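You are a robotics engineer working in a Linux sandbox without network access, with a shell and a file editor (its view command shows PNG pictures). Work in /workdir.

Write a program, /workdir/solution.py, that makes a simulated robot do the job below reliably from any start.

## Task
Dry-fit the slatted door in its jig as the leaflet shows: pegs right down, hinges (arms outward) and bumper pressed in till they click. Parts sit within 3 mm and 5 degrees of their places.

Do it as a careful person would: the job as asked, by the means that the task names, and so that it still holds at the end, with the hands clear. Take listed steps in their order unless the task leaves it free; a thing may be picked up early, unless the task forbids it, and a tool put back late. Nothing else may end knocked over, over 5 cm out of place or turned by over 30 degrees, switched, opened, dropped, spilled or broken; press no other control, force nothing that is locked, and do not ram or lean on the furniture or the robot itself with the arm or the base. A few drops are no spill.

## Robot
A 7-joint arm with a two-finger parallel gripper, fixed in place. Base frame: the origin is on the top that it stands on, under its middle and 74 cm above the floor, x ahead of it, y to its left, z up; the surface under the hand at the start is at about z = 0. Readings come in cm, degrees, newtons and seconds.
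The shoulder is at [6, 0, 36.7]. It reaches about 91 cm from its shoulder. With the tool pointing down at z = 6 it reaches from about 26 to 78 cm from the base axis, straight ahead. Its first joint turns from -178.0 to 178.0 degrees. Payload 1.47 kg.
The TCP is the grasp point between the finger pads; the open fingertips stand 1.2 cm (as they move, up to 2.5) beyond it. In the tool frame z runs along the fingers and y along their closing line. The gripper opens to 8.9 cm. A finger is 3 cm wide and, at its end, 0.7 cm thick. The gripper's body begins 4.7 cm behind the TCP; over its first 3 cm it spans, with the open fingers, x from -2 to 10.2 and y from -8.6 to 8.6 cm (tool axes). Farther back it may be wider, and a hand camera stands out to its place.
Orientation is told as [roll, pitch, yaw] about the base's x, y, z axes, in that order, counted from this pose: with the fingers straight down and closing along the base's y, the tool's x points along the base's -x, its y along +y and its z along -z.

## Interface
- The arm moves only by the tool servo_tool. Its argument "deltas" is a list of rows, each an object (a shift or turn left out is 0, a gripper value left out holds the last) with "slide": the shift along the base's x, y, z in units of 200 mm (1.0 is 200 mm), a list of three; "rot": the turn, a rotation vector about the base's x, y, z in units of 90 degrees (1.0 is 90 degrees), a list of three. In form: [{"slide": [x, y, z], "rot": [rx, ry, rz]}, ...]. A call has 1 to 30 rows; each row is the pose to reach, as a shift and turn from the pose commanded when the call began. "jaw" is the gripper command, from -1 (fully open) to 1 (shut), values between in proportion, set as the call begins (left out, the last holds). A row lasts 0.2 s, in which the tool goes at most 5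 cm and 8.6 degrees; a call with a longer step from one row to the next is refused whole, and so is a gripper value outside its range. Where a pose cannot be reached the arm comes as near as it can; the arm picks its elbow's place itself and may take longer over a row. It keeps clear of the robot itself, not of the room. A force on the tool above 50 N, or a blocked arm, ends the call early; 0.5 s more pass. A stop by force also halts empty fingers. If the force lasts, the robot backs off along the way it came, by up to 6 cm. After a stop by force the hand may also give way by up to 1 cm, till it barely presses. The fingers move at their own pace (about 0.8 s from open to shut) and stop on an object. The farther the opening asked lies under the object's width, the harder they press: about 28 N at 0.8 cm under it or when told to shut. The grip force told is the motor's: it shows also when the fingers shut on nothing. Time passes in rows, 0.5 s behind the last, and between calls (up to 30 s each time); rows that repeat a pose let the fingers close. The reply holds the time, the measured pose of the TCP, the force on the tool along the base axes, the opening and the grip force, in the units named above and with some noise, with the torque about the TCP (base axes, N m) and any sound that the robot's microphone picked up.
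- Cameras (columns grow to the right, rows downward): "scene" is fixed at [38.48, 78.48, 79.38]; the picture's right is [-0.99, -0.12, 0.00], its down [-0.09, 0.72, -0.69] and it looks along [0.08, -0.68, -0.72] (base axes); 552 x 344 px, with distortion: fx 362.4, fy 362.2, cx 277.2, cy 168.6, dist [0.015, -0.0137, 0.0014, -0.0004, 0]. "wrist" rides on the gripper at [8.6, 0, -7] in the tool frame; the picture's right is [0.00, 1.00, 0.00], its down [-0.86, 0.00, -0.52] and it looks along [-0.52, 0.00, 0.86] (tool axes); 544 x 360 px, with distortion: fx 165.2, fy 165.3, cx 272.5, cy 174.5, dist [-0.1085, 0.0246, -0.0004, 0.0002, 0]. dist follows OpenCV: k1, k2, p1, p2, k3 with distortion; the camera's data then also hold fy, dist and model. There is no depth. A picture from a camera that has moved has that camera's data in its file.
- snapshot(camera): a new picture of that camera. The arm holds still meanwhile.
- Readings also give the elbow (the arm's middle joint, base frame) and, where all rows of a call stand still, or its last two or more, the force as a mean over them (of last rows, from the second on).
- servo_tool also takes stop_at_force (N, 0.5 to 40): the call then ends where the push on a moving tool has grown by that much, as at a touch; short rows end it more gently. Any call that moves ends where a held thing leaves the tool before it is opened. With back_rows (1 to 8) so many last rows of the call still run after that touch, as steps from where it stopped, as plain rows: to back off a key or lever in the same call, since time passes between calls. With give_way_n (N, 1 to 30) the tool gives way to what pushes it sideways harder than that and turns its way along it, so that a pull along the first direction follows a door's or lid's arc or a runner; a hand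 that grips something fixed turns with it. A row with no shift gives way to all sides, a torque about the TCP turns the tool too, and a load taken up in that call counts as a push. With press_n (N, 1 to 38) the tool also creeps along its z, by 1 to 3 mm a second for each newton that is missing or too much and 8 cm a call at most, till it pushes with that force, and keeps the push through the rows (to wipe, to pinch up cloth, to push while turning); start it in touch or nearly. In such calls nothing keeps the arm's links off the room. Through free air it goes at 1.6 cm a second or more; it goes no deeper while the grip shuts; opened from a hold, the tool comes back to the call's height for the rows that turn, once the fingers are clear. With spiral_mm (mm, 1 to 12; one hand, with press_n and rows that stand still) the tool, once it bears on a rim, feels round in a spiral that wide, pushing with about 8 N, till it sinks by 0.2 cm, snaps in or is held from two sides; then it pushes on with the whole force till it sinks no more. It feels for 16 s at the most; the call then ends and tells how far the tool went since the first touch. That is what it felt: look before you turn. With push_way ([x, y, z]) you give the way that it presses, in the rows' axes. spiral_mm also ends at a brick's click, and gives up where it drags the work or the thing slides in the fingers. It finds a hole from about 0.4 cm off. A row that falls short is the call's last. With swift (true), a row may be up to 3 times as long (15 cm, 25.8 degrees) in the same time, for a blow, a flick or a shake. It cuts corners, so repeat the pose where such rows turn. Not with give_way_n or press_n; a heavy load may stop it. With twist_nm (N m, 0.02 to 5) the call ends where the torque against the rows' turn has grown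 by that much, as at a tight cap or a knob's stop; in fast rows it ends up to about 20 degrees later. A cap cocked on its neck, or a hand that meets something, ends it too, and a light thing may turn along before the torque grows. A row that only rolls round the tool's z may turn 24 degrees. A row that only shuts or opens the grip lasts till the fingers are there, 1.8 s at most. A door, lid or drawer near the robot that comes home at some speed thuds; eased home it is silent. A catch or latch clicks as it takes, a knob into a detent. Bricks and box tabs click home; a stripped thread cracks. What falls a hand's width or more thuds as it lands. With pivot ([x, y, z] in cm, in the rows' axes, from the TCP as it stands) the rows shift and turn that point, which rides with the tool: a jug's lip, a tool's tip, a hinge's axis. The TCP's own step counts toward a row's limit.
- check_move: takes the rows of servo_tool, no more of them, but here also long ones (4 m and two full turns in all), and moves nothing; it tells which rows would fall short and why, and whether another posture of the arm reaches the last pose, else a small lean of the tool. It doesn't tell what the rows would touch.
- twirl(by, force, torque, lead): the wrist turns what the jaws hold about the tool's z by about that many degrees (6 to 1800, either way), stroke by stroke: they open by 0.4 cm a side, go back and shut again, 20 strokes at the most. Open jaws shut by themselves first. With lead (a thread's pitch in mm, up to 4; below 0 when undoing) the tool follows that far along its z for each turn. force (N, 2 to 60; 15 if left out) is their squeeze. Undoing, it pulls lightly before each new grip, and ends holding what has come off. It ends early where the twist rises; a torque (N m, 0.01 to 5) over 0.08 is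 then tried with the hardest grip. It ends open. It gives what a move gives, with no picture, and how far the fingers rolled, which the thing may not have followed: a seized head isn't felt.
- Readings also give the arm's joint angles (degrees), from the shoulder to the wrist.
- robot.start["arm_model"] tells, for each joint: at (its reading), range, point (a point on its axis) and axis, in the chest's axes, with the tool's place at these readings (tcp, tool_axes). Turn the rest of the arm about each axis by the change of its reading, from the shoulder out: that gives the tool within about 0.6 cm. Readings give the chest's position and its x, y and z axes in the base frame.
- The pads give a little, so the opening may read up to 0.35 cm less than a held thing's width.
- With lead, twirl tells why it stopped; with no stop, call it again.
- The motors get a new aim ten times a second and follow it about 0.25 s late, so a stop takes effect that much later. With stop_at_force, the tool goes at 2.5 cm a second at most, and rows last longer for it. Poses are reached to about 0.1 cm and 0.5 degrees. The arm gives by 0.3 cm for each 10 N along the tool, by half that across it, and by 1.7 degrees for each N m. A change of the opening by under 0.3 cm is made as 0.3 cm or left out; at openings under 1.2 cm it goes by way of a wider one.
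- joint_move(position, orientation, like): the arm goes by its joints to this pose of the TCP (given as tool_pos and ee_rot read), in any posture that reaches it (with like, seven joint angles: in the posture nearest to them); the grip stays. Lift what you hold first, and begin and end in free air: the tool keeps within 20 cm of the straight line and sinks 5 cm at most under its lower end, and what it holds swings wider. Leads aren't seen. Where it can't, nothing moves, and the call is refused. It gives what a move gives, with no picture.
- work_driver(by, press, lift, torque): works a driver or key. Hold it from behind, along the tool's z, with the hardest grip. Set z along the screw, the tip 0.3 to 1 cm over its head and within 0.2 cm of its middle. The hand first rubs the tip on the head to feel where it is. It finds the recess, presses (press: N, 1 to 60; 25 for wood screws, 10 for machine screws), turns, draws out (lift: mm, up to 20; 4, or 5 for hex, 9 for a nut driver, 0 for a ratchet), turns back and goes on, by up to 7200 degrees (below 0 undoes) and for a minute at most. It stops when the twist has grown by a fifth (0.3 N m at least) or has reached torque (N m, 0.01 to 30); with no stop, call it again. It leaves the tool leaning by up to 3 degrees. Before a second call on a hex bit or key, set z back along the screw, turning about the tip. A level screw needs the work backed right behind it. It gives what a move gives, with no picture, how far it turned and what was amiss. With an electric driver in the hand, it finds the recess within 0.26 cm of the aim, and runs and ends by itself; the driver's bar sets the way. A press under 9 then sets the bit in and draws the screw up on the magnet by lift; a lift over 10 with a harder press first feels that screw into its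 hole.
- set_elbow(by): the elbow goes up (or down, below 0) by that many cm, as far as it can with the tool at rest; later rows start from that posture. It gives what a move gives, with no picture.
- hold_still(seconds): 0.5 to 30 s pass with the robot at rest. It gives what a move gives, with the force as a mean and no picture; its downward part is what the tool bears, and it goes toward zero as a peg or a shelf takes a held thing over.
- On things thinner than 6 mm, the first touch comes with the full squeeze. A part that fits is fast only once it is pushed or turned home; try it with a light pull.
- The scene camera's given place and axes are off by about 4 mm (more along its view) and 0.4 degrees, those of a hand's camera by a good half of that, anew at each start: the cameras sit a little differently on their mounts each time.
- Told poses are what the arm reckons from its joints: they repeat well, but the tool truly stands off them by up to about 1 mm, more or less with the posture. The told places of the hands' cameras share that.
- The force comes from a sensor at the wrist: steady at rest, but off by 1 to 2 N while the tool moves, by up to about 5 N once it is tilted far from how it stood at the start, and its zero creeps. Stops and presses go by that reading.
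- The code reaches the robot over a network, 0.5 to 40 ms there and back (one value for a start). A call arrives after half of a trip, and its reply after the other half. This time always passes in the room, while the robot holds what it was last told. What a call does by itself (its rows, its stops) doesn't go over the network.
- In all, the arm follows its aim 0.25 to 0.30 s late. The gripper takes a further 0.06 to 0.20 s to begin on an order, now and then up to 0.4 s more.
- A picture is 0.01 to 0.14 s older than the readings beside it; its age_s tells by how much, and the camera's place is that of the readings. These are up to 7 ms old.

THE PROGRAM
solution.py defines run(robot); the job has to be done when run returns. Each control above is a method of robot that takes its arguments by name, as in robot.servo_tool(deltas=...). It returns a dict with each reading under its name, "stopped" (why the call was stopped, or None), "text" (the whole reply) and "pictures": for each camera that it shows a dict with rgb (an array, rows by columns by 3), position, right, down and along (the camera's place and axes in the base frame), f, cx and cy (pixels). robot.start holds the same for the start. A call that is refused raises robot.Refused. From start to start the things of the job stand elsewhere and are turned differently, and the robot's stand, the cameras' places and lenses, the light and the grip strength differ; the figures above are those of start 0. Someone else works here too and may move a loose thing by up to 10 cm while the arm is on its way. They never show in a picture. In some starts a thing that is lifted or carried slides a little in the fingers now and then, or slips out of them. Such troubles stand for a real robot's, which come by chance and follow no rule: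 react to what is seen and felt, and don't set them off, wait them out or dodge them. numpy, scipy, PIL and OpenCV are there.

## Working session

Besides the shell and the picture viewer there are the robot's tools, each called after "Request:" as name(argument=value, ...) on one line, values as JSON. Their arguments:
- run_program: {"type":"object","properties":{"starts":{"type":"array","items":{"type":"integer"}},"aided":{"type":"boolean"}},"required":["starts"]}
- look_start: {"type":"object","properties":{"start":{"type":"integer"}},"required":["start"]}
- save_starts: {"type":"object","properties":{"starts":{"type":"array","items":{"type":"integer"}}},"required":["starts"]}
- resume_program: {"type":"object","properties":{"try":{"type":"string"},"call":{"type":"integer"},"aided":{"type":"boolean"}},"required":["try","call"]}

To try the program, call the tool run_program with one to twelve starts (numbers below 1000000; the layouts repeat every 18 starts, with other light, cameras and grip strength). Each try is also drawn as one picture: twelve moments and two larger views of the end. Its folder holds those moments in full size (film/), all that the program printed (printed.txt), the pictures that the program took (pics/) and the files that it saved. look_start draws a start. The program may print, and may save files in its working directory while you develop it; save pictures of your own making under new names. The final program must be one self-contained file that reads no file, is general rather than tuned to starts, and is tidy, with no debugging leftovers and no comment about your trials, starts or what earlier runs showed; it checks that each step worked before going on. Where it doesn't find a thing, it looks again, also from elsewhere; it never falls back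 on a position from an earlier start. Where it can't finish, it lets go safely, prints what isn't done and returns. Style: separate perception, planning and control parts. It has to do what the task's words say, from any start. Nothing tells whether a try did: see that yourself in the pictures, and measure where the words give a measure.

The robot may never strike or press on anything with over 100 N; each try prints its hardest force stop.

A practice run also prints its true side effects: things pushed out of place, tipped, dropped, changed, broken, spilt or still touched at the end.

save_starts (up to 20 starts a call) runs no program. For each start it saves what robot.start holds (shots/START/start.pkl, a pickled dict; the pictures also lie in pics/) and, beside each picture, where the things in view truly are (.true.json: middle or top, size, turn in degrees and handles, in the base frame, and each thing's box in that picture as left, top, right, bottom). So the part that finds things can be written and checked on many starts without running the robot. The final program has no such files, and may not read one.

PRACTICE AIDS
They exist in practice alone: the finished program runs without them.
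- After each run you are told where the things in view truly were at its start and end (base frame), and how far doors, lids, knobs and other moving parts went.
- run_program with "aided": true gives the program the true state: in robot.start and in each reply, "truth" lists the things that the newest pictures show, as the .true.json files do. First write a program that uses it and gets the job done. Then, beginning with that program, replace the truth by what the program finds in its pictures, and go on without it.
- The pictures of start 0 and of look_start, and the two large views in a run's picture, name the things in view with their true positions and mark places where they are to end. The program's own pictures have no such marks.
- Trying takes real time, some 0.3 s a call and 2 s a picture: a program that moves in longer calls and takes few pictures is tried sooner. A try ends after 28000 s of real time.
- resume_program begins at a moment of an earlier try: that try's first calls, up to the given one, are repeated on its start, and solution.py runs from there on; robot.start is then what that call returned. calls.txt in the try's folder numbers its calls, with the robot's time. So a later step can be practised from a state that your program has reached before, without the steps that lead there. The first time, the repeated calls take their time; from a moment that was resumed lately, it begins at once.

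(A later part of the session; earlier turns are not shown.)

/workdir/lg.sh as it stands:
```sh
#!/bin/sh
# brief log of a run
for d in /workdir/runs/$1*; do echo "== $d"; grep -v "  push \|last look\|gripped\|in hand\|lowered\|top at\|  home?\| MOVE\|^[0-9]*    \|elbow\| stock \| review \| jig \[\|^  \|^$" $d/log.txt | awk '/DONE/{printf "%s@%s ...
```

```bash
cd /workdir; cat src/00_base.py src/48_grasps.py src/50_plan.py
```

```text
"""Dry-fits the slatted door in its jig: stiles, rails, pegs, slats, hinges, bumper.

Lengths are in cm, angles in degrees, poses are 4 x 4 matrices in the robot's base frame.
The jig's frame has x from the hinge side to the bumper side and y along the stiles.
"""
import contextlib
import functools
import itertools
import re

import cv2
import numpy as np
from scipy.linalg import block_diag
from scipy.spatial import cKDTree
from scipy.spatial.transform import Rotation

# ======================================================================================
# Geometry
# ======================================================================================

X, Y, Z = np.eye(3)


def unit(v):
    v = np.asarray(v, float)
    return v / np.maximum(np.linalg.norm(v, axis=-1, keepdims=True), 1e-12)


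def shift(x=0.0, y=0.0, z=0.0):
    pose = np.eye(4)
    pose[:3, 3] = x, y, z
    return pose


def turn(axis, degrees):
    return twist(np.r_[0, 0, 0, unit(axis) * np.radians(degrees)])


def twist(step):
    """The pose of a shift (first three values) and a rotation vector in radians."""
    pose = shift(*step[:3])
    pose[:3, :3] = cv2.Rodrigues(np.array(step[3:], float))[0]
    return pose


def frame(x_axis, z_axis, origin=(0, 0, 0)):
    """The pose with this z axis whose x axis lies nearest to the given one."""
    z_axis = unit(z_axis)
    y_axis = unit(np.cross(z_axis, x_axis))
    pose = shift(*origin)
    pose[:3, :3] = np.c_[np.cross(y_axis, z_axis), y_axis, z_axis]
    return pose


def inverse(pose):
    result = np.eye(4)
    result[:3, :3] = pose[:3, :3].T
    result[:3, 3] = -pose[:3, :3].T @ pose[:3, 3]
    return result


def apply(pose, points):
    return np.asarray(points, float) @ pose[:3, :3].T + pose[:3, 3]


def moved(pose, step):
    """The pose shifted and turned about its own origin, along and about the base axes."""
    result = pose.copy()
    result[:3, :3] = twist(step)[:3, :3] @ pose[:3, :3]
    result[:3, 3] += step[:3]
    return result


def difference(pose, start):
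    """The step for which moved(start, step) is pose."""
    rotation = Rotation.from_matrix(pose[:3, :3] @ start[:3, :3].T).as_rotvec()
    return np.r_[pose[:3, 3] - start[:3, 3], rotation]


def gap(pose, other):
    """The distance and the angle between two poses."""
    step = difference(pose, other)
    return np.linalg.norm(step[:3]), np.degrees(np.linalg.norm(step[3:]))


def raised(pose, height):
    return shift(z=height) @ pose


def heading(vector):
    return np.degrees(np.arctan2(vector[1], vector[0]))


def lean(vector):
    """The angle between a direction and straight up."""
    return np.degrees(np.arccos(np.clip(unit(vector)[2], -1, 1)))


def either_way(*values):
    return sorted({sign * value for value in values for sign in (1, -1)})


def wrap(degrees):
    return (degrees + 180) % 360 - 180


class Grasp:
    """A way to take a part: the tool comes to entry (in the part's frame) with that opening,
    and once it has shut to width the part stands at held (in the tool's frame)."""

    def __init__(self, entry, opening, held, width, cost):
        self.entry, self.opening, self.held, self.width, self.cost = entry, opening, held, width, cost

    def is_like(self, other):
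        _, closing, way = (self.entry[:3, :3] * other.entry[:3, :3]).sum(0)
        return min(abs(closing), way) > 0.97 and gap(self.entry, other.entry)[0] < 1.5


def grasps_of(shape, closings, spots, pitches, depths, asides=(0,), rolls=(0,), spare=0.65):
    """Grasps whose fingertips go a depth past a spot, pitched about the closing line from the part's top
    (from its -x side, if they close on its ends) and set aside along their width.
    With a roll the fingers come askew about the part's z axis and turn the part as they shut."""
    skin, grasps = shape.skin(0.7 * shape.step), []

    def between(tips, margin):
        local = apply(inverse(tips), skin)
        return local[(np.abs(local[:, 0]) < 1.5 + margin) & (local[:, 2] < margin)]

    def tool_at(tips, points, width):
        return tips @ shift(0, (points[:, 1].min() + points[:, 1].max()) / 2, -finger_reach(width))

    for closing, spot, pitch, depth, aside in itertools.product(closings, spots, pitches, depths, asides):
        way = apply(turn(closing, pitch), X if closing[2] else -Z)
        tips = frame(np.cross(closing, way), way, spot) @ shift(aside, 0, depth)
        sure, maybe = between(tips, -0.1), between(tips, 0.15)
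        if len(sure) < 4 or np.ptp(maybe[:, 1]) - np.ptp(sure[:, 1]) > 0.1 or sure[:, 2].min() < -5:
            continue
        width = np.ptp(sure[:, 1])
        faces = [sure[np.abs(sure[:, 1] - side) < 0.05] for side in (sure[:, 1].min(), sure[:, 1].max())]
        bearing = min(np.ptp(face[:, ::2], axis=0).sum() for face in faces)
        cost = (2 / (0.2 + bearing) + 0.1 * np.linalg.norm((spot - shape.middle)[:2]) + 0.2 * abs(aside)
                + 0.025 * min(abs(pitch), 30) + (spare < 0.4))
        for roll, flip in itertools.product(rolls, (np.eye(4), HALF_TURN)):
            askew = shift(*spot) @ turn(Z, roll) @ inverse(shift(*spot)) @ tips
            swept = between(askew, 0.15)
            grasps.append(Grasp(tool_at(askew, swept, width) @ flip, np.ptp(swept[:, 1]) + 2 * spare,
                                inverse(tool_at(tips, sure, width) @ flip), width, cost + 0.025 * abs(roll)))
    return grasps


def stile_grasps(shape):
    return grasps_of(shape, [X], [(0, y, 0.9) for y in either_way(0, 2.09, 4.18, 6.26)], either_way(0, 15), (0.95, 0.6))


FROM_ABOVE = {
    HINGE_STILES: stile_grasps(HINGE_STILE),
    BUMPER_STILES: stile_grasps(BUMPER_STILE),
    RAILS: grasps_of(RAIL, [Y], [(x, 0, 0.9) for x in either_way(0, 2, 4)], either_way(0, 15), (0.95, 0.6)),
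    SLATS: grasps_of(SLAT, [Y], [(x, 0, 0.58) for x in either_way(0, 2.5, 4.8)], either_way(0, 15), (0.85, 0.5),
                     spare=0.55),
    PEGS: grasps_of(PEG, [Y], [(0, 0, 1.8)], either_way(0, 10, 20), (1.4, 1.0)),
    HINGES: grasps_of(HINGE, [X, Y], [(-0.5, 0, 5.03)], either_way(0, 15, 25), (2.1,)),
    BUMPERS: (grasps_of(BUMPER, [Y], [(0, 0, 0.98)], either_way(0, 10), (0.72, 0.5))
              + grasps_of(BUMPER, [Y], [(0, 0, 0.98)], either_way(22), (0.6, 0.45), either_way(1))),
}
FROM_THE_SIDE = {
    PEGS: (grasps_of(PEG, [Y], [(0, 0, z) for z in (0, 0.8, 1.5)], either_way(30, 45, 60, 90), (-0.9, -0.6, -0.3, 0, 0.25))
           + grasps_of(PEG, [Z], [(0, 0, 0)], [0], (0.25, 0), either_way(0, 1.0, 1.3))
           + grasps_of(PEG, [Y], [(0, 0, z) for z in either_way(0, 1.5)], [90], (0.25,), spare=0.25)),
    HINGES: (grasps_of(HINGE, [X, Y], [(-0.45, 0, 3.6)], either_way(35, 45, 55, 65, 75, 90, 105),
                       (-0.75, -0.5, -0.25, 0.1, 0.5, 0.9), rolls=either_way(0, 12, 24), spare=0.5)
             + grasps_of(HINGE, [Z], [(0, 0, 0)], either_way(180, 168, 156, 144), (-0.45, -0.65), either_way(0, 0.8),
                         spare=0.5)),
    BUMPERS: (grasps_of(BUMPER, [Y], [(0, 0, 0.5)], either_way(26, 30), (0.18, 0.11, 0.04), either_way(0.8, 0.9))
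              + grasps_of(BUMPER, [Y], [(0, 0, 0.5)], either_way(60, 75, 90, 105, 120, 135), (0.55, 0.35, 0.2),
                          either_way(0, 0.9, 1.4), spare=0.45)
              + grasps_of(BUMPER, [Y], [(0, 0, 0.5)], either_way(170, 180), (0.3, 0.05), either_way(0.9))
              + grasps_of(BUMPER, [Z], [(0, 0, 0)], [0], (0.55, 0.3), either_way(0, 0.6, 1.1))
              + grasps_of(BUMPER, [Y], [(0, 0, 0.5)], [90], (0.35,), either_way(0, 0.6, 1.3), spare=0.22)
              + grasps_of(BUMPER, [Z], [(0, 0, 0)], [0], (0.3, -0.2), either_way(0, 0.6, 1.3), spare=0.22)
              + grasps_of(BUMPER, [Z], [(0, 0, 0.5)], [0], (-0.35, -0.5))),
}


def sagging(poses, first, last, is_clear):
    """A level way, lowered wherever there is room, but not under the heights of its ends."""
    heights = np.array([pose[2, 3] for pose in poses])
    spare = heights - np.linspace(first, last, len(poses))
    for k, pose in enumerate(poses):
        spare[k] = next((drop - 1 for drop in np.arange(1, spare[k] + 1) if not is_clear(raised(pose, -drop))), spare[k])
    steps = np.maximum(np.abs(np.subtract.outer(*[np.arange(len(poses))] * 2)) - 1, 0)
    return [raised(pose, -drop) for pose, drop in zip(poses, np.maximum((spare + 2 * steps).min(1), 0))]


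class Move:
    """A planned pick and place: the part taken as standing at stance, and set down at target."""

    def __init__(self, part, grasp, stance, target, cost):
        self.part, self.grasp, self.stance, self.target, self.cost = part, grasp, stance, target, cost


class Planner:
    """Chooses where to look from, how to take a part, and which way to go."""

    def __init__(self, kinematics, bench):
        self.kinematics, self.bench = kinematics, bench
        self.failed_grasps = []

    def posture(self, tool):
        """The joints for a pose of the tool, if it is within reach and the arm keeps off everything."""
        joints = self.kinematics.posture(tool)
        if joints is None or self.bench.jig is None:
            return joints
        places = self.kinematics.chain(joints)[1][2:6]
        links = np.concatenate([np.linspace(a, b, 6) for a, b in zip(places, places[1:])])
        return joints if self.bench.room(links, self.bench.bodies).min() > 7 else None

    def lookout(self, point, height, now, earlier=()):
        """A pose of the tool that shows the point from about that high, unlike the earlier views."""
        options = []
        for facing, ahead, aside in itertools.product(range(0, 360, 30), (-0.1, 0.15, 0.45), either_way(0, 0.45, 0.9)):
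            spun = turn(Z, heading(self.bench.jig.pose[:3, 0]) + facing)
            ray = apply(spun, (ahead, aside, -1))
            cost = 3 * (ahead - 0.15) ** 2 + aside ** 2 + 0.25 * (1 + spun[:3, 0] @ now[:3, 0])
            for view in earlier:
                cost += 1.2 * np.exp(-(np.linalg.norm(unit(ray) - unit(point - view.eye)) / 0.4) ** 2)
                cost += 0.4 * max(0, -spun[:3, 0] @ view.tool[:3, 0]) ** 2
            for more in (0, 3, 7):
                tool = shift(*(point - (height + more) * ray)) @ spun @ FINGERS_DOWN @ shift(*-WRIST_CAMERA)
                options.append((cost + 0.15 * more, tool))
        hand = hand_points(FULLY_OPEN)
        for _, tool in sorted(options, key=lambda option: option[0]):
            joints = self.posture(tool) if self.bench.room(apply(tool, hand)).min() > 1.5 else None
            if joints is not None and joints[3] < 171:
                return tool
        return None

    def ascent(self, end, height):
        """Poses from an end of a path up to a height. Near the robot they first lead away from its stand."""
        rise, out = max(0, height - end[2, 3]), self.kinematics.outward(end[:3, 3])
        aside = min(rise, 3) * (np.linalg.norm(out) < 30)
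        clear = shift(*(aside * (unit(out) + Z))) @ end
        return [clear, raised(clear, rise - aside)]

    def path(self, joints, start, goal, goal_joints, opening, part=None):
        """Poses from start to goal: up, across as low as is safe, and down. part is in the hand."""
        def is_clear(*poses):
            swept = np.concatenate([apply(pose, points) for pose in poses])
            return swept[:, 2].min() > floor and self.bench.room(swept, [part]).min() > margin

        points, margin, floor = hand_points(opening), 1.5, 9.5
        if part:
            points = np.r_[points, apply(inverse(start) @ part.pose, part.shape.cloud)]
            margin, floor = 1.0, 6.2 if any(map(self.bench.missing, KINDS)) else 3.0 if part.kind.is_small else 4.5
        lowest = min(start[2, 3], goal[2, 3])
        for height in lowest + np.array([0, 1, 2, 3, 4.5, 6, 8, 11, 15, 20]):
            up, down = self.ascent(start, height), self.ascent(goal, height)[::-1]
            across = [up[1], *self.kinematics.route(joints, up[1], down[0], goal_joints)]
            if is_clear(*across):
                break
        if part and part.kind.is_small:
            across = sagging(across, up[0][2, 3], down[1][2, 3], is_clear)
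        return [up[0], *across, down[1], goal]

    def _tightness(self, tool, grasp, part, at, least=0.08):
        """What it costs to come in or go out with the open hand around the part; None where there is no room."""
        fingers = finger_points(round(grasp.opening, 1))
        body = apply(tool, np.r_[HAND_BODY, fingers[fingers[:, 2] < -1.5]])
        if body[:, 2].min() < 0.5 or not self.kinematics.spans(tool):
            return None
        near = np.r_[finger_points(round(grasp.width, 1)), fingers, fingers - 1.5 * Z, fingers - 3.5 * Z]
        room = self.bench.room(apply(tool, near[near[:, 2] > -4]), [part]).min()
        if room < least:
            return None
        far = min(self.bench.room(body, [part]).min(), Body(part.shape, at).distance(body).min())
        joints = self.posture(tool) if far > 0.5 else None
        if joints is None or self.posture(backed(tool, 5)) is None:
            return None
        return 2 * max(0, 0.3 - room) + 0.5 * max(0, 1.2 - far) + 0.03 * max(0, 15 - self.kinematics.slack(joints))

    def stances(self, part):
        """The poses that the part may be taken to stand at, with their costs."""
        if not part.shape.is_round:
            return [(part.pose, 0)]
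        axis = part.pose[:3, 2]
        if lean(axis) < 25 or lean(axis) > 155:
            axis = axis * np.sign(axis[2]) if len(part.shape.twins) > 1 else axis
            upright = frame(self.bench.jig.pose[:3, 0], axis, part.place)
            return [(upright @ turn(Z, spin), 0) for spin in (0, 90, 45, 135)]
        return [(frame(-Z, axis, part.place) @ twin @ turn(Z, roll), abs(roll) / 20)
                for twin in part.shape.twins for roll in either_way(0, 18, 36)]

    def move(self, part, grasps, targets, most_tilt=80, leads_on=None):
        """The cheapest way to bring the part to one of the targets (pose, cost), or None.
        leads_on tells, by a target's number, whether it is of any use."""
        def end(grasp, k):
            return targets[k][0] @ inverse(grasp.held)

        def can_turn_to(grasp, k):
            key = k, *grasp.held[:3, :3].round(2).flat
            if key not in reached:
                tool = end(grasp, k)
                reached[key] = apply(tool, HAND_BODY)[:, 2].min() > 0 and self.posture(tool) is not None
            return reached[key]

        best, tried, reached = None, 0, {}
        failed = [grasp for grasp in self.failed_grasps if grasp in grasps]
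        ways = [(grasp.cost + cost + sum(map(grasp.is_like, failed)), grasp, stance)
                for grasp in grasps for stance, cost in self.stances(part)
                if lean(-(stance @ grasp.entry)[:3, 2]) < 70]
        downward, useful = np.array([target[2, :3] for target, _ in targets]), np.ones(len(targets), bool)
        for least, grasp, stance in sorted(ways, key=lambda way: way[0]):
            if tried > 24 or best and (least > best.cost or tried > 8):
                break
            tool = stance @ grasp.entry
            fitting = np.flatnonzero(useful & (-downward @ grasp.held[2, :3] > np.cos(np.radians(most_tilt))))
            taking = self._tightness(tool, grasp, part, stance) if len(fitting) else None
            if taking is None:
                continue
            ends = sorted((targets[k][1] + self._strain(end(grasp, k), tool), k) for k in fitting)
            for cost, k in itertools.islice(((cost, k) for cost, k in ends if can_turn_to(grasp, k)), 12):
                leaving = self._tightness(end(grasp, k), grasp, part, targets[k][0])
                if leaving is not None and leads_on:
                    useful[k] = leads_on(k)
                if leaving is not None and useful[k]:
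                    tried += 1
                    cost += least + taking + leaving
                    if not best or cost < best.cost:
                        best = Move(part, grasp, stance, targets[k][0], cost)
                    break
        return best

    def _strain(self, tool, before):
        """What a pose of the tool costs: fingers that point back at the robot, and turning on the way."""
        out = unit(self.kinematics.outward(tool[:3, 3]))
        return 0.5 * (np.linalg.norm(tool[:2, 2]) - tool[:3, 2] @ out) + gap(tool, before)[1] / 600

    def into_seat(self, part, seat):
        pose = seat.pose(self.bench.jig)
        if part.shape.is_round:
            targets = [(pose @ turn(Z, spin), 0.2 * (spin % 90 > 0)) for spin in range(0, 360, 45)]
        else:
            targets = [(pose @ twin, 0) for twin in part.shape.twins if twin[2, 2] > 0]
        return self.move(part, FROM_ABOVE[part.kind], targets)

    def prod(self, spot, now, part):
        """The tool's pose for pressing the shut fingertips straight down on a spot of the part."""
        for pitch, spin in itertools.product((0, 10, 20), (0, 90, -90, 180, 45, -45, 135, -135)):
            tool = tool_pose(spot, heading(np.cross(Z, now[:3, 1])) + 180 + spin) @ shift(z=-finger_reach(0))
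            out = self.kinematics.outward(spot)
            tool = shift(*spot) @ turn(np.cross(Z, out), pitch) @ shift(*-spot) @ tool
            if self.bench.room(apply(tool, hand_points(0)), [part]).min() > 0.3 and self.posture(tool) is not None:
                return tool
        return None

    def free_spots(self, part):
        """On each board the two open places that are handiest for the arm, with what it costs to go there."""
        chosen, disc = [], patch(-1, 1, -1, 1, 0, 0.25) * (part.shape.radius + 2.5)
        for board in self.bench.boards:
            spots = [spot for spot in apply(board.pose, patch(-7, 7, -9, 9, 1.2, 3.5))
                     if self.bench.room(spot + disc + Z, [part]).min() > 0.9]
            spots.sort(key=lambda spot: abs(np.linalg.norm(self.kinematics.outward(spot)) - 48)
                       + 0.2 * np.linalg.norm(spot - part.place))
            chosen += spots[:1] + [spot for spot in spots if np.linalg.norm(spot - spots[0]) > 8][:1]
        return [(spot, np.linalg.norm(spot - part.place) / 60) for spot in chosen]

    def stand_up(self, part, spots):
        """A move that stands a lying part on its foot at one of the spots."""
        targets = [(shift(*spot) @ turn(Z, spin) @ part.kind.rests[0], cost)
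                   for spot, cost in spots for spin in range(0, 360, 30)]
        return spots and self.move(part, FROM_THE_SIDE[part.kind], targets, 66)

    def lay_out(self, part, spots):
        """A move that lays a part at one of the spots, turned so that it can be stood up from there.
        A bumper that stands on its head is let go leaning so far that it tips onto its side."""
        @functools.lru_cache(maxsize=None)
        def can_stand_up(number):
            place, bed, _ = beds[number]
            lies, part.pose = part.pose, place @ bed
            sequel, part.pose = self.stand_up(part, spots), lies
            return bool(sequel)

        beds = [(shift(*spot) @ turn(Z, heading(self.kinematics.outward(spot)) + off), bed,
                 cost + abs(abs(off) - 90) / 400 + (lean(bed[:3, 2]) - 60) / 40)
                for spot, cost in spots for off in range(-135, 181, 45) for bed in part.kind.beds]
        tipping = part.kind is BUMPERS and lean(part.pose[:3, 2]) > 150
        rolls = (UPRIGHT, HALF_TURN) if part.shape.is_round else (UPRIGHT,)
        targets = [(place @ (resting(BUMPER, turn(Y, 118)) if tipping else bed) @ roll, cost)
                   for place, bed, cost in beds for roll in rolls]
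        plan = functools.partial(self.move, part, FROM_THE_SIDE[part.kind], targets, 66 if tipping else 58)
        return beds and (plan(lambda k: can_stand_up(k // len(rolls))) or plan())

    def rake(self, part):
        """The tool's pose for setting the shut fingertips behind a part that is hemmed in,
        and the way to push it into the open; None if there is no such way."""
        def room(points, way):
            swept = points + np.linspace(0, 1, 2 + int(2 * np.linalg.norm(way)))[:, None, None] * way
            return self.bench.room(swept.reshape(-1, 3), [part]).min()

        floor, pushes = apply(part.pose, part.shape.cloud)[:, 2].min(), []
        middle, tips = np.r_[part.middle[:2], floor + 0.4], finger_points(0)[finger_points(0)[:, 2] > -0.5]
        around = middle + patch(-1, 1, -1, 1, 0.4, 0.2) * (part.shape.radius + 1.5, part.shape.radius + 1.5, 1)
        for facing, length in itertools.product(range(0, 360, 15), (2, 3.5, 5.5, 8, 11, 15)):
            spun = turn(Z, heading(self.bench.jig.pose[:3, 0]) + facing)
            way = length * spun[:3, 0]
            before, after = np.abs(apply(inverse(self.bench.origin), np.array([middle, middle + way]))[:, 1])
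            if after < max(15, before + 0.1) and room(middle[None], way) > 0.2:
                hemmed = np.mean(self.bench.room(around + way, [part]) < 0.3)
                far = abs(np.linalg.norm(self.kinematics.outward(middle + way)) - 48)
                pushes.append((10 * hemmed + 0.06 * length + 0.02 * far, spun, way))
        for _, spun, way in sorted(pushes, key=lambda push: push[0]):
            for spin, back, aside in itertools.product((90, 0), (1.7, 2.3, 2.9, 3.7), either_way(0, 0.5)):
                tool = backed(shift(*middle) @ spun @ shift(-back, aside, -0.1) @ turn(Z, spin) @ FINGERS_DOWN,
                              finger_reach(0))
                stroke = way + (back - 1.5) * spun[:3, 0]
                if part.distance(apply(tool, tips)).min() < 0.2 or room(apply(tool, tips), stroke) < 0.08:
                    continue
                for tool in (tool, tool @ HALF_TURN):
                    if (room(apply(tool, HAND_BODY), stroke) > 0.5
                            and all(self.posture(end) is not None for end in (tool, shift(*stroke) @ tool))):
                        return tool, stroke
        return None

    def drag(self, part):
        """The tool's pose for pressing the shut fingertips on a far part, and the way to draw it nearer."""
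        top = part.shape.high[2] * Z
        long = np.eye(3)[np.argmax(part.shape.high)]
        for pitch, along in itertools.product((0, 15, 25, 32, 40, 48), (0, 2.5, -2.5, 5, -5)):
            spot = apply(part.pose, top + along * long)
            out = self.kinematics.outward(spot)
            tool = tool_pose(spot, heading(-out), -pitch) @ shift(1.5 * (pitch > 0), 0, -finger_reach(0))
            way = -unit(out) * np.clip(np.linalg.norm(out) - 66, 5, 16)
            if self.posture(tool) is not None and self.posture(backed(tool, 3)) is not None:
                cloud = apply(part.pose, part.shape.cloud)
                others = [other for other in self.bench.parts if other is not part] + [self.bench.jig]
                for share in (1, 0.75, 0.5, 0.3):
                    swept = np.concatenate([cloud + step * way for step in np.linspace(0.2, share, 5)])
                    if all(other.distance(swept).min() > 0.7 for other in others):
                        return tool, share * way
        return None
```

```bash
cd /workdir; for s in 77 28; do ./lg.sh 028_start$s 70 | sed 's/insp //g' | cut -c1-260; done
```

```text
== /workdir/runs/028_start77
0@46 (sp 0.07) 1@62 
77 SETBACK the rail slipped out
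[85 rail 0.77(-21.0,7.5,2.4 T2)] 2@99 
106 SETBACK the rail slipped out
[114 rail 0.80(-27.2,-2.9,2.1 T0)] 3@128 4@150 (sp 0.01) 5@172 6@205 
205 SCATTER 38.9 -7.0
[227 peg 0.73(40.1,-5.9,1.6 T90)] 
227 TURN peg 5.82 [41.16 -4.85 4.34 | -180.0 30.0 44.6] [-28.61 9.72 4.48 | -180.0 -60.0 150.0]
235 SETBACK the peg is not as it was seen
[242 peg 0.60(39.0,-5.2,1.8 T89)] 
242 TURN peg 6.71 [40.51 -5.32 4.35 | -180.0 30.0 -5.3] [-29.77 2.57 4.48 | 180.0 -60.0 -120.0]
250 SETBACK the peg is not as it was seen
[258 peg 0.61(38.8,-5.9,1.6 T92)] 
258 TURN peg 7.75 [40.22 -5.24 4.34 | -180.0 30.0 23.8] [-29.77 2.57 4.48 | 180.0 -60.0 -120.0]
268 no swing [ -79.03457952   19.3985651     0.          124.88257477  104.49279431   42.48113263 -139.2642931
269 SETBACK the peg slipped out
[279 peg  ] [279 peg 0.47(16.4,-19.1,0.6 T98)] [286 peg 0.50(16.5,-19.1,0.6 T90)] 
286 TURN peg 3.21 [16.51 -19.13 2.68 | -180.0 0.0 -71.9] [-31.10 0.26 3.80 | 180.0 -0.0 -156.8]
292 SETBACK the peg is not as it was seen
[339 peg 0.53(16.8,-19.1,0.5 T91)] 
339 TURN peg 3.01 [16.77 -19.08 2.96 | -180.0 0.0 17.7] [-22.61 0.17 4.15 | 180.0 0.0 -63.0]
347 SETBACK the peg is not as it was seen
[355 peg 0.59(16.6,-19.2,0.5 T90)] 
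355 TURN peg 3.39 [17.98 -18.71 2.95 | 180.0 0.0 -160.6] [-21.93 -1.17 4.15 | -180.0 -0.0 117.0]
361 SETBACK the peg is not as it was seen
[369 peg 0.50(16.4,-19.4,0.4 T87)] 
369 TURN peg 4.09 [16.44 -19.36 2.67 | 180.0 0.0 -75.5] [-22.61 0.17 3.87 | 180.0 -0.0 -153.0]
375 SETBACK the peg is not as it was seen
[383 peg 0.58(16.4,-19.7,0.5 T90)] 
383 TURN peg 7.50 [17.90 -19.44 3.15 | -180.0 30.0 9.2] [-21.27 -2.15 4.54 | -180.0 -60.0 120.0]
386 SETBACK the peg is not as it was seen
[421 peg 0.56(16.4,-19.7,0.5 T90)] 
421 TURN peg 7.27 [17.90 -19.43 3.15 | -180.0 30.0 9.4] [-21.21 -0.67 4.54 | 180.0 -60.0 -90.0]
424 SETBACK the peg is not as it was seen
424 Traceback (most recent call last):
<run_path>.Astray: the peg is not as it was seen
During handling of the above exception, another exception occurred:
Traceback (most recent call last):
RuntimeError: too many setbacks

== /workdir/runs/028_start28
0@44 1@59 2@74 
79 dragged [69.27 -22.44 5.76 | 179.9 -15.5 -19.5] [79.00 -25.80 5.77 | 180.0 -14.9 -19.5] [ 2.4 -1.7  5.9] No
[85 rail 0.84(-36.3,1.9,2.1 T0)] (sp -0.04) 3@100 (sp -0.06) 4@129 (sp 1.53) 
152   slid? 0.09 0.61 [0.39 0.02 0.35 | -0.0 0.0 0.0]
(sp -0.67) 5@165 6@197 
197 SCATTER 39.5 5.3
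[218 peg 0.47(36.6,6.8,1.6 T91)] 
222 raked [15.29 26.62 4.06 | 179.6 -0.1 45.0] [15.23 26.62 3.97 | 180.0 -0.0 44.9] [9.34587254 9.32173088 0. 
[232 peg 0.47(36.6,6.8,1.6 T91)] 
237 raked [15.27 26.62 4.07 | 179.9 -0.2 45.0] [15.22 26.62 3.96 | -180.0 -0.0 44.9] [9.34587254 9.32173088 0.
[247 peg 0.47(36.6,6.8,1.5 T91)] 
251 raked [15.27 26.62 4.06 | 179.8 -0.3 44.9] [15.20 26.62 3.80 | 180.0 -0.0 44.9] [9.34587254 9.32173088 0. 
[261 peg 0.51(36.6,6.9,1.7 T77)] 
261 SETBACK the peg cannot be taken as it lies
[267 peg 0.45(36.5,6.8,1.5 T91)] 
273 raked [15.29 26.54 4.06 | 179.9 0.0 44.9] [15.26 26.56 3.97 | 180.0 0.0 44.9] [9.34587254 9.32173088 0.   
[283 peg 0.46(36.6,6.8,1.7 T100)] 
288 raked [15.24 26.55 4.05 | 179.9 0.0 44.9] [15.22 26.59 3.97 | 180.0 0.0 44.9] [9.34587254 9.32173088 0.   
[298 peg 0.44(36.6,6.8,1.7 T104)] 
298 SETBACK the peg cannot be taken as it lies
[307 peg 0.46(36.5,6.8,1.5 T91)] 
312 raked [15.29 26.57 4.05 | 180.0 -0.2 44.9] [15.26 26.57 3.97 | 180.0 -0.0 44.9] [9.34587254 9.32173088 0. 
[322 peg 0.44(36.6,6.8,1.7 T103)] 
322 SETBACK the peg cannot be taken as it lies
[331 peg 0.38(36.5,6.8,1.7 T94)] 
335 raked [15.31 26.54 4.04 | 180.0 -0.1 44.8] [15.24 26.57 3.97 | 180.0 0.0 44.9] [9.34587254 9.32173088 0.  
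[345 peg 0.42(36.6,6.8,1.7 T103)] 
345 SETBACK the peg cannot be taken as it lies
[389 peg 0.42(36.6,6.8,1.7 T103)] 
389 SETBACK the peg cannot be taken as it lies
[398 peg 0.44(36.5,6.8,1.7 T91)] 
403 raked [15.59 26.80 4.05 | 179.9 -0.2 44.9] [15.27 26.58 3.96 | 180.0 0.0 44.9] [9.34587254 9.32173088 0.  
[412 peg 0.46(36.5,6.5,1.5 T89)] 
412 SETBACK a peg could not be fitted
417 raked [15.60 26.77 4.06 | 179.8 -0.2 44.7] [15.49 26.78 3.75 | 180.0 0.0 44.9] [7.2218106  7.20315568 0.  
[426 peg 0.38(36.5,6.5,1.8 T103)] 
431 raked [15.56 26.81 4.12 | 179.7 -0.2 44.7] [15.45 26.80 3.72 | 180.0 0.0 44.9] [7.2218106  7.20315568 0.  
[440 peg 0.36(36.5,6.5,1.5 T90)] 
445 raked [15.47 26.74 4.04 | 179.9 -0.1 44.8] [15.47 26.81 3.78 | 180.0 -0.0 44.9] [7.2218106  7.20315568 0. 
[454 peg 0.33(36.6,6.5,1.5 T92)] 
459 raked [15.47 26.81 4.05 | 179.9 0.1 45.0] [15.48 26.84 3.76 | 180.0 -0.0 44.9] [7.2218106  7.20315568 0.  
[468 peg 0.37(36.5,6.5,1.5 T91)] 
473 raked [15.54 26.69 4.07 | 179.8 -0.2 44.9] [15.47 26.78 3.77 | 180.0 0.0 44.9] [7.2218106  7.20315568 0.  
[482 peg 0.44(36.5,6.5,1.5 T89)] 
487 raked [15.56 26.73 4.07 | 179.7 -0.2 44.9] [15.48 26.80 3.80 | 180.0 0.0 44.9] [7.2218106  7.20315568 0.  
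[496 peg 0.31(36.5,6.5,1.8 T75)] 
496 SETBACK the peg cannot be taken as it lies
[505 peg 0.47(36.5,6.5,1.5 T89)] 
510 raked [15.56 26.79 4.05 | 179.8 -0.1 44.9] [15.49 26.76 3.96 | 180.0 0.0 44.9] [7.2218106  7.20315568 0.  
[519 peg 0.44(36.5,6.5,1.7 T104)] 
519 SETBACK the peg cannot be taken as it lies
[528 peg 0.46(36.5,6.5,1.7 T91)] 
533 raked [15.50 26.77 4.06 | 180.0 0.0 44.6] [15.48 26.72 3.97 | 180.0 -0.0 44.9] [9.34587254 9.32173088 0.  
[542 peg 0.39(36.5,6.5,1.8 T100)] 
548 raked [15.58 26.89 4.04 | 179.7 -0.2 45.1] [15.49 26.81 3.97 | 180.0 -0.0 44.9] [7.2218106  7.20315568 0. 
[557 peg 0.42(36.5,6.2,1.7 T98)] 
557 SETBACK the peg cannot be taken as it lies
[602 peg 0.62(36.5,6.3,1.4 T90)] 
```

```bash
cd /workdir; for s in 69 63; do ./lg.sh 028_start$s 60 | sed 's/insp //g' | cut -c1-220; done; ls runs/028_start28 | head -80 | tr '\n' ' '
```

```text
== /workdir/runs/028_start69
0@44 1@59 (sp 0.07) 2@74 
87 dragged [68.86 -23.43 5.75 | 179.9 -15.5 -20.4] [78.34 -26.96 5.77 | 179.9 -15.0 -20.5] [ 2.3 -0.9  5.1] No
[93 rail 0.82(-35.8,5.6,2.1 T0)] 3@107 4@129 5@150 6@175 
175 SCATTER 31.0 -0.4
[198 peg 0.62(31.9,-1.5,1.7 T89)] 
204 raked [30.02 29.29 4.17 | 180.0 0.2 -44.8] [30.31 29.05 4.08 | 180.0 0.0 -44.9] [-12.17503366  12.14942613
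[212 peg 0.69(32.0,-1.5,1.7 T90)] 
217 raked [30.18 29.14 4.17 | 179.9 0.2 -44.8] [30.19 29.15 4.05 | -180.0 0.0 -44.9] [-12.17503366  12.1494261
[225 peg 0.63(32.0,-1.5,1.7 T90)] 
230 raked [30.19 29.17 4.16 | 179.9 0.0 -45.0] [30.17 29.15 4.05 | -180.0 0.0 -44.9] [-12.17503366  12.1494261
[238 peg 0.60(32.0,-1.5,1.6 T90)] 
243 raked [30.20 29.18 4.17 | 179.9 0.1 -44.9] [30.19 29.15 4.03 | 180.0 0.0 -44.9] [-12.17503366  12.14942613
[251 peg 0.54(32.0,-1.5,1.6 T90)] 
256 raked [30.20 29.15 4.16 | 180.0 0.1 -45.1] [30.19 29.15 4.06 | -180.0 0.0 -44.9] [-12.17503366  12.1494261
[264 peg 0.53(32.0,-1.5,1.6 T90)] 
269 raked [30.18 29.16 4.16 | -179.9 0.1 -45.1] [30.16 29.17 4.04 | 180.0 0.0 -44.9] [-12.17503366  12.1494261
[277 peg 0.53(32.0,-1.5,1.6 T89)] 
282 raked [30.20 29.12 4.17 | 179.9 0.1 -44.9] [30.17 29.16 4.03 | 180.0 0.0 -44.9] [-12.17503366  12.14942613
[290 peg 0.54(32.0,-1.5,1.7 T90)] 
295 raked [30.16 29.23 4.16 | 180.0 0.1 -44.9] [30.18 29.17 4.05 | -180.0 0.0 -44.9] [-12.17503366  12.1494261
[303 peg 0.55(32.0,-1.5,1.6 T90)] 
308 raked [30.17 29.12 4.17 | 179.9 0.1 -44.9] [30.17 29.16 4.05 | 180.0 0.0 -44.9] [-12.17503366  12.14942613
[316 peg 0.52(32.0,-1.5,1.6 T90)] 
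321 raked [30.18 29.14 4.15 | 180.0 0.0 -44.8] [30.17 29.17 4.04 | -180.0 0.0 -44.9] [-12.17503366  12.1494261
[329 peg 0.51(32.0,-1.5,1.7 T89)] 
334 raked [30.18 29.14 4.15 | -179.9 0.1 -45.1] [30.17 29.15 4.04 | 180.0 0.0 -44.9] [-12.17503366  12.1494261
[342 peg 0.54(32.0,-1.5,1.6 T90)] 
347 raked [30.09 29.19 4.16 | 180.0 0.1 -45.1] [30.15 29.18 4.04 | 180.0 0.0 -44.9] [-12.17503366  12.14942613
[355 peg 0.55(32.0,-1.5,1.6 T90)] 
360 raked [30.13 29.12 4.15 | 180.0 0.0 -45.1] [30.16 29.14 4.04 | 180.0 0.0 -44.9] [-12.17503366  12.14942613
[368 peg 0.55(32.0,-1.5,1.6 T90)] 
373 raked [30.09 29.22 4.17 | -179.9 0.1 -45.0] [30.16 29.17 4.04 | 180.0 0.0 -44.9] [-12.17503366  12.1494261
[381 peg 0.55(32.0,-1.5,1.6 T89)] 
381 SETBACK a peg could not be fitted
386 raked [30.14 29.19 4.15 | 180.0 0.1 -44.8] [30.17 29.15 4.03 | 180.0 0.0 -44.9] [-12.17503366  12.14942613
[394 peg 0.52(32.0,-1.5,1.7 T91)] 
399 raked [30.13 29.20 4.17 | 179.9 0.0 -44.9] [30.17 29.15 4.03 | 180.0 0.0 -44.9] [-12.17503366  12.14942613
[407 peg 0.53(32.0,-1.5,1.6 T91)] 
412 raked [30.12 29.19 4.17 | -179.8 0.0 -45.1] [30.18 29.17 4.03 | 180.0 0.0 -44.9] [-12.17503366  12.1494261
[420 peg 0.52(32.0,-1.5,1.7 T90)] 
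425 raked [30.21 29.17 4.16 | -179.9 0.1 -45.1] [30.18 29.17 4.05 | 180.0 0.0 -44.9] [-12.17503366  12.1494261
[433 peg 0.54(32.0,-1.5,1.6 T90)] 
438 raked [30.17 29.16 4.15 | 179.9 -0.1 -44.9] [30.17 29.15 4.03 | 180.0 0.0 -44.9] [-12.17503366  12.1494261
[446 peg 0.54(32.0,-1.5,1.6 T90)] 
451 raked [30.12 29.17 4.18 | -179.9 0.2 -45.0] [30.17 29.17 4.04 | 180.0 0.0 -44.9] [-12.17503366  12.1494261
[459 peg 0.54(32.0,-1.5,1.6 T90)] 
464 raked [30.13 29.22 4.16 | 179.8 0.0 -45.0] [30.18 29.16 4.04 | -180.0 0.0 -44.9] [-12.17503366  12.1494261
[472 peg 0.54(32.0,-1.5,1.6 T90)] 
477 raked [30.15 29.17 4.16 | 180.0 0.0 -45.1] [30.19 29.16 4.05 | 180.0 0.0 -44.9] [-12.17503366  12.14942613
[485 peg 0.52(32.0,-1.5,1.6 T90)] 
490 raked [30.18 29.16 4.16 | -179.9 0.0 -45.0] [30.17 29.18 4.06 | 180.0 0.0 -44.9] [-12.17503366  12.1494261
[498 peg 0.54(32.0,-1.5,1.6 T90)] 
503 raked [30.18 29.18 4.16 | 180.0 0.1 -45.0] [30.17 29.16 4.03 | 180.0 0.0 -44.9] [-12.17503366  12.14942613
[511 peg 0.52(32.0,-1.5,1.7 T90)] 
516 raked [30.13 29.21 4.15 | 180.0 0.0 -44.9] [30.17 29.17 4.07 | 180.0 0.0 -44.9] [-12.17503366  12.14942613
[524 peg 0.54(32.0,-1.5,1.6 T89)] 
529 raked [30.17 29.20 4.16 | -179.9 -0.1 -45.0] [30.17 29.15 4.02 | 180.0 0.0 -44.9] [-12.17503366  12.149426
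[537 peg 0.55(32.0,-1.5,1.6 T90)] 
542 raked [30.14 29.19 4.17 | 179.9 0.1 -44.8] [30.17 29.17 4.03 | -180.0 0.0 -44.9] [-12.17503366  12.1494261
[550 peg 0.53(32.0,-1.5,1.6 T90)] 
== /workdir/runs/028_start63
0@46 1@62 2@79 
85 dragged [68.70 -22.62 5.86 | 179.9 -25.4 -19.9] [82.15 -27.56 5.87 | 179.9 -24.9 -19.9] [ 2.8 -0.8  5. ] No
[91 rail 0.87(-30.5,7.5,2.1 T1)] (sp -0.01) 3@106 (sp 1.02) 4@137 (sp -0.05) 5@168 6@201 
201 SCATTER 40.8 -0.2
[221 peg 0.47(43.9,-0.0,1.2 T108)] 
221 TURN peg 4.47 [46.62 0.04 2.54 | 179.7 -63.5 -178.8] [-28.94 10.02 5.28 | -179.8 45.0 45.2]
242 no swing None None
[249 peg 0.52(-31.7,7.6,2.0 T88)] 
249 TURN peg 4.39 [-30.65 8.59 4.35 | -179.8 30.0 39.9] [-27.90 7.79 4.63 | 179.8 -60.1 165.2]
[275 peg 0.66(-30.4,8.4,3.0 T1)] 7@301 8@318 9@333 10@347 11@362 (sp 0.01) 12@379 [392 hinge 0.56(33.4,-17.8,1.6 T87)] 
392 TURN hinge 2.27 [36.99 -18.23 3.17 | -179.9 -42.6 172.8] [35.99 6.41 7.83 | 179.9 44.8 135.0]
[420 hinge 0.54(36.9,5.6,4.4 T2)] 13@464 [485 hinge 0.49(20.3,-17.6,2.1 T78)] 
485 TURN hinge 2.61 [16.76 -16.63 4.08 | -160.9 -41.2 -25.8] [27.28 9.74 8.19 | -179.8 35.0 45.1]
[511 hinge 0.52(27.0,9.4,4.4 T1)] 
511 SCATTER 39.8 -2.1
[533 hinge 0.15(41.7,-1.8,3.2 T82)] [533 hinge 0.32(45.7,-2.7,1.4 T106)] [552 hinge 0.26(56.8,8.3,1.7 T92)] [559 hinge 0.23(48.3,-25.3,1.9 T98)] [565 hinge 0.24(59.6,7.3,3.3 T7)] [572 hinge 0.20(60.2,3.9,1.6 T80)] [591 h
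604 SETBACK no hinge is to be seen
[622 hinge 0.25(55.0,-23.3,1.6 T92)] [628 hinge 0.49(45.9,-3.1,2.1 T103)] 
628 TURN hinge 2.49 [49.89 -3.94 2.89 | 179.2 -57.7 169.3] [35.87 6.53 8.01 | 179.9 44.8 135.0]
[656 hinge 0.57(37.1,5.5,4.3 T1)] 14@684 
684 SCATTER 32.3 0.2
[708 bumper 0.85(30.2,2.6,2.1 T176)] 
708 TURN bumper 4.29 [30.16 1.70 3.88 | -180.0 -0.0 -90.0] [-30.27 -1.20 4.01 | 179.8 -61.9 -99.2]
[734 bumper 0.66(-30.8,-1.8,2.0 T90)] 
734 TURN bumper 2.69 [-30.90 -2.53 4.43 | -179.9 15.0 77.9] [-30.35 8.94 4.61 | -179.8 41.9 73.3]
753 no swing None None
[760 bumper 0.64(-30.4,8.1,2.3 T92)] 
760 TURN bumper 2.44 [-30.64 7.29 4.60 | -179.9 12.8 72.3] [-30.38 8.84 4.50 | -179.8 41.9 73.3]
779 no swing None None
[786 bumper 0.52(-30.8,8.1,2.2 T68)] 
786 TURN bumper 2.60 [-31.42 6.83 4.11 | 179.9 3.0 -113.2] [-29.29 8.16 4.40 | 179.8 -60.1 165.2]
798   slid? 0.34 0.38 [-0.60 -0.00 0.02 | 0.0 6.0 0.0]
[812 bumper 0.57(-31.5,8.8,2.1 T91)] 
812 TURN bumper 2.53 [-32.86 9.16 4.13 | -179.9 0.0 -17.5] [-30.69 8.54 4.63 | -179.9 27.1 -16.7]
[833 bumper 0.54(-30.6,9.2,2.0 T91)] 
833 TURN bumper 2.52 [-31.92 9.52 4.13 | -179.9 -0.0 -16.1] [-30.69 8.54 4.63 | -179.9 27.1 -16.7]
[855 bumper 0.52(-30.9,8.7,1.9 T78)] 
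855 TURN bumper 2.52 [-32.16 9.01 4.13 | -179.9 -0.0 -15.8] [-30.69 8.54 4.63 | -179.9 27.1 -16.7]
[877 bumper 0.55(-30.7,8.7,2.0 T75)] 
877 TURN bumper 2.52 [-32.05 9.04 4.13 | -179.9 -0.0 -13.4] [-30.69 8.54 4.63 | -179.9 27.1 -16.7]
[899 bumper 0.55(-30.9,8.4,2.0 T74)] 
899 TURN bumper 2.52 [-32.26 8.66 4.13 | -179.9 -0.0 -12.2] [-30.69 8.54 4.63 | -179.9 27.1 -16.7]
[921 bumper 0.54(-30.9,8.3,2.1 T81)] 
921 TURN bumper 2.52 [-32.23 8.55 4.14 | -179.9 -0.0 -11.3] [-30.69 8.54 4.63 | -179.9 27.1 -16.7]
[944 bumper 0.57(-30.7,8.4,2.0 T74)] 
944 TURN bumper 2.52 [-31.99 8.77 4.13 | -179.9 -0.0 -16.3] [-30.69 8.54 4.63 | -179.9 27.1 -16.7]
[967 bumper 0.57(-30.8,8.7,2.0 T74)] 
967 TURN bumper 2.52 [-32.03 9.04 4.13 | -179.9 -0.0 -16.8] [-30.69 8.54 4.63 | -179.9 27.1 -16.7]
[989 bumper 0.52(-30.8,8.7,2.1 T84)] 
989 TURN bumper 2.52 [-32.10 9.03 4.13 | -179.9 -0.0 -14.4] [-30.69 8.54 4.63 | -179.9 27.1 -16.7]
[1011 bumper 0.60(-30.7,8.7,1.9 T78)] 
1011 TURN bumper 2.52 [-32.02 9.03 4.13 | -179.9 -0.0 -16.1] [-30.69 8.54 4.63 | -179.9 27.1 -16.7]
[1033 bumper 0.58(-30.6,9.0,2.0 T78)] 
1033 SETBACK a bumper could not be fitted
1033 TURN bumper 2.52 [-31.90 9.38 4.13 | -179.9 -0.0 -15.6] [-30.69 8.54 4.63 | -179.9 27.1 -16.7]
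[1055 bumper 0.63(-30.7,8.6,2.0 T79)] 
1055 TURN bumper 2.52 [-31.98 9.04 4.13 | -179.9 -0.0 -18.5] [-30.69 8.54 4.63 | -179.9 27.1 -16.7]
[1077 bumper 0.64(-30.7,8.5,2.0 T78)] 
1077 TURN bumper 2.52 [-32.02 8.91 4.13 | -179.9 -0.0 -16.9] [-30.69 8.54 4.63 | -179.9 27.1 -16.7]
[1100 bumper 0.52(-30.8,8.7,2.0 T82)] 

calls.txt film film.png log.txt pics printed.txt s0033.pkl s0033_last.jpg s0038.pkl s0038_held.jpg s0044.pkl s0044_check.jpg s0048.pkl s0048_last.jpg s0053.pkl s0053_held.jpg s0059.pkl s0059_check.jpg s0062.pkl s0062_last.jpg s0068.pkl s0068_held.jpg s0074.pkl s0074_check.jpg s0085.pkl s0085_rail.jpg s0088.pkl s0088_last.jpg s0093.pkl s0093_held.jpg s0100.pkl s0100_check.jpg s0110.pkl s0110_last.jpg s0116.pkl s0116_held.jpg s0129.pkl s0140.pkl s0140_last.jpg s0147.pkl s0147_held.jpg s0152.pkl s0152_held.jpg s0165.pkl s0176.pkl s0176_last.jpg s0183.pkl s0183_held.jpg s0197.pkl s0200.pkl s0200_last.jpg s0218.pkl s0218_peg.jpg s0232.pkl s0232_peg.jpg s0247.pkl s0247_peg.jpg s0261.pkl s0261_peg.jpg s0267.pkl s0267_peg.jpg s0283.pkl s0283_peg.jpg s0298.pkl s0298_peg.jpg s0307.pkl s0307_peg.jpg s0322.pkl s0322_peg.jpg s0331.pkl s0331_peg.jpg s0345.pkl s0345_peg.jpg s0389.pkl s0389_peg.jpg s0398.pkl s0398_peg.jpg s0412.pkl s0412_peg.jpg s0426.pkl 
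```

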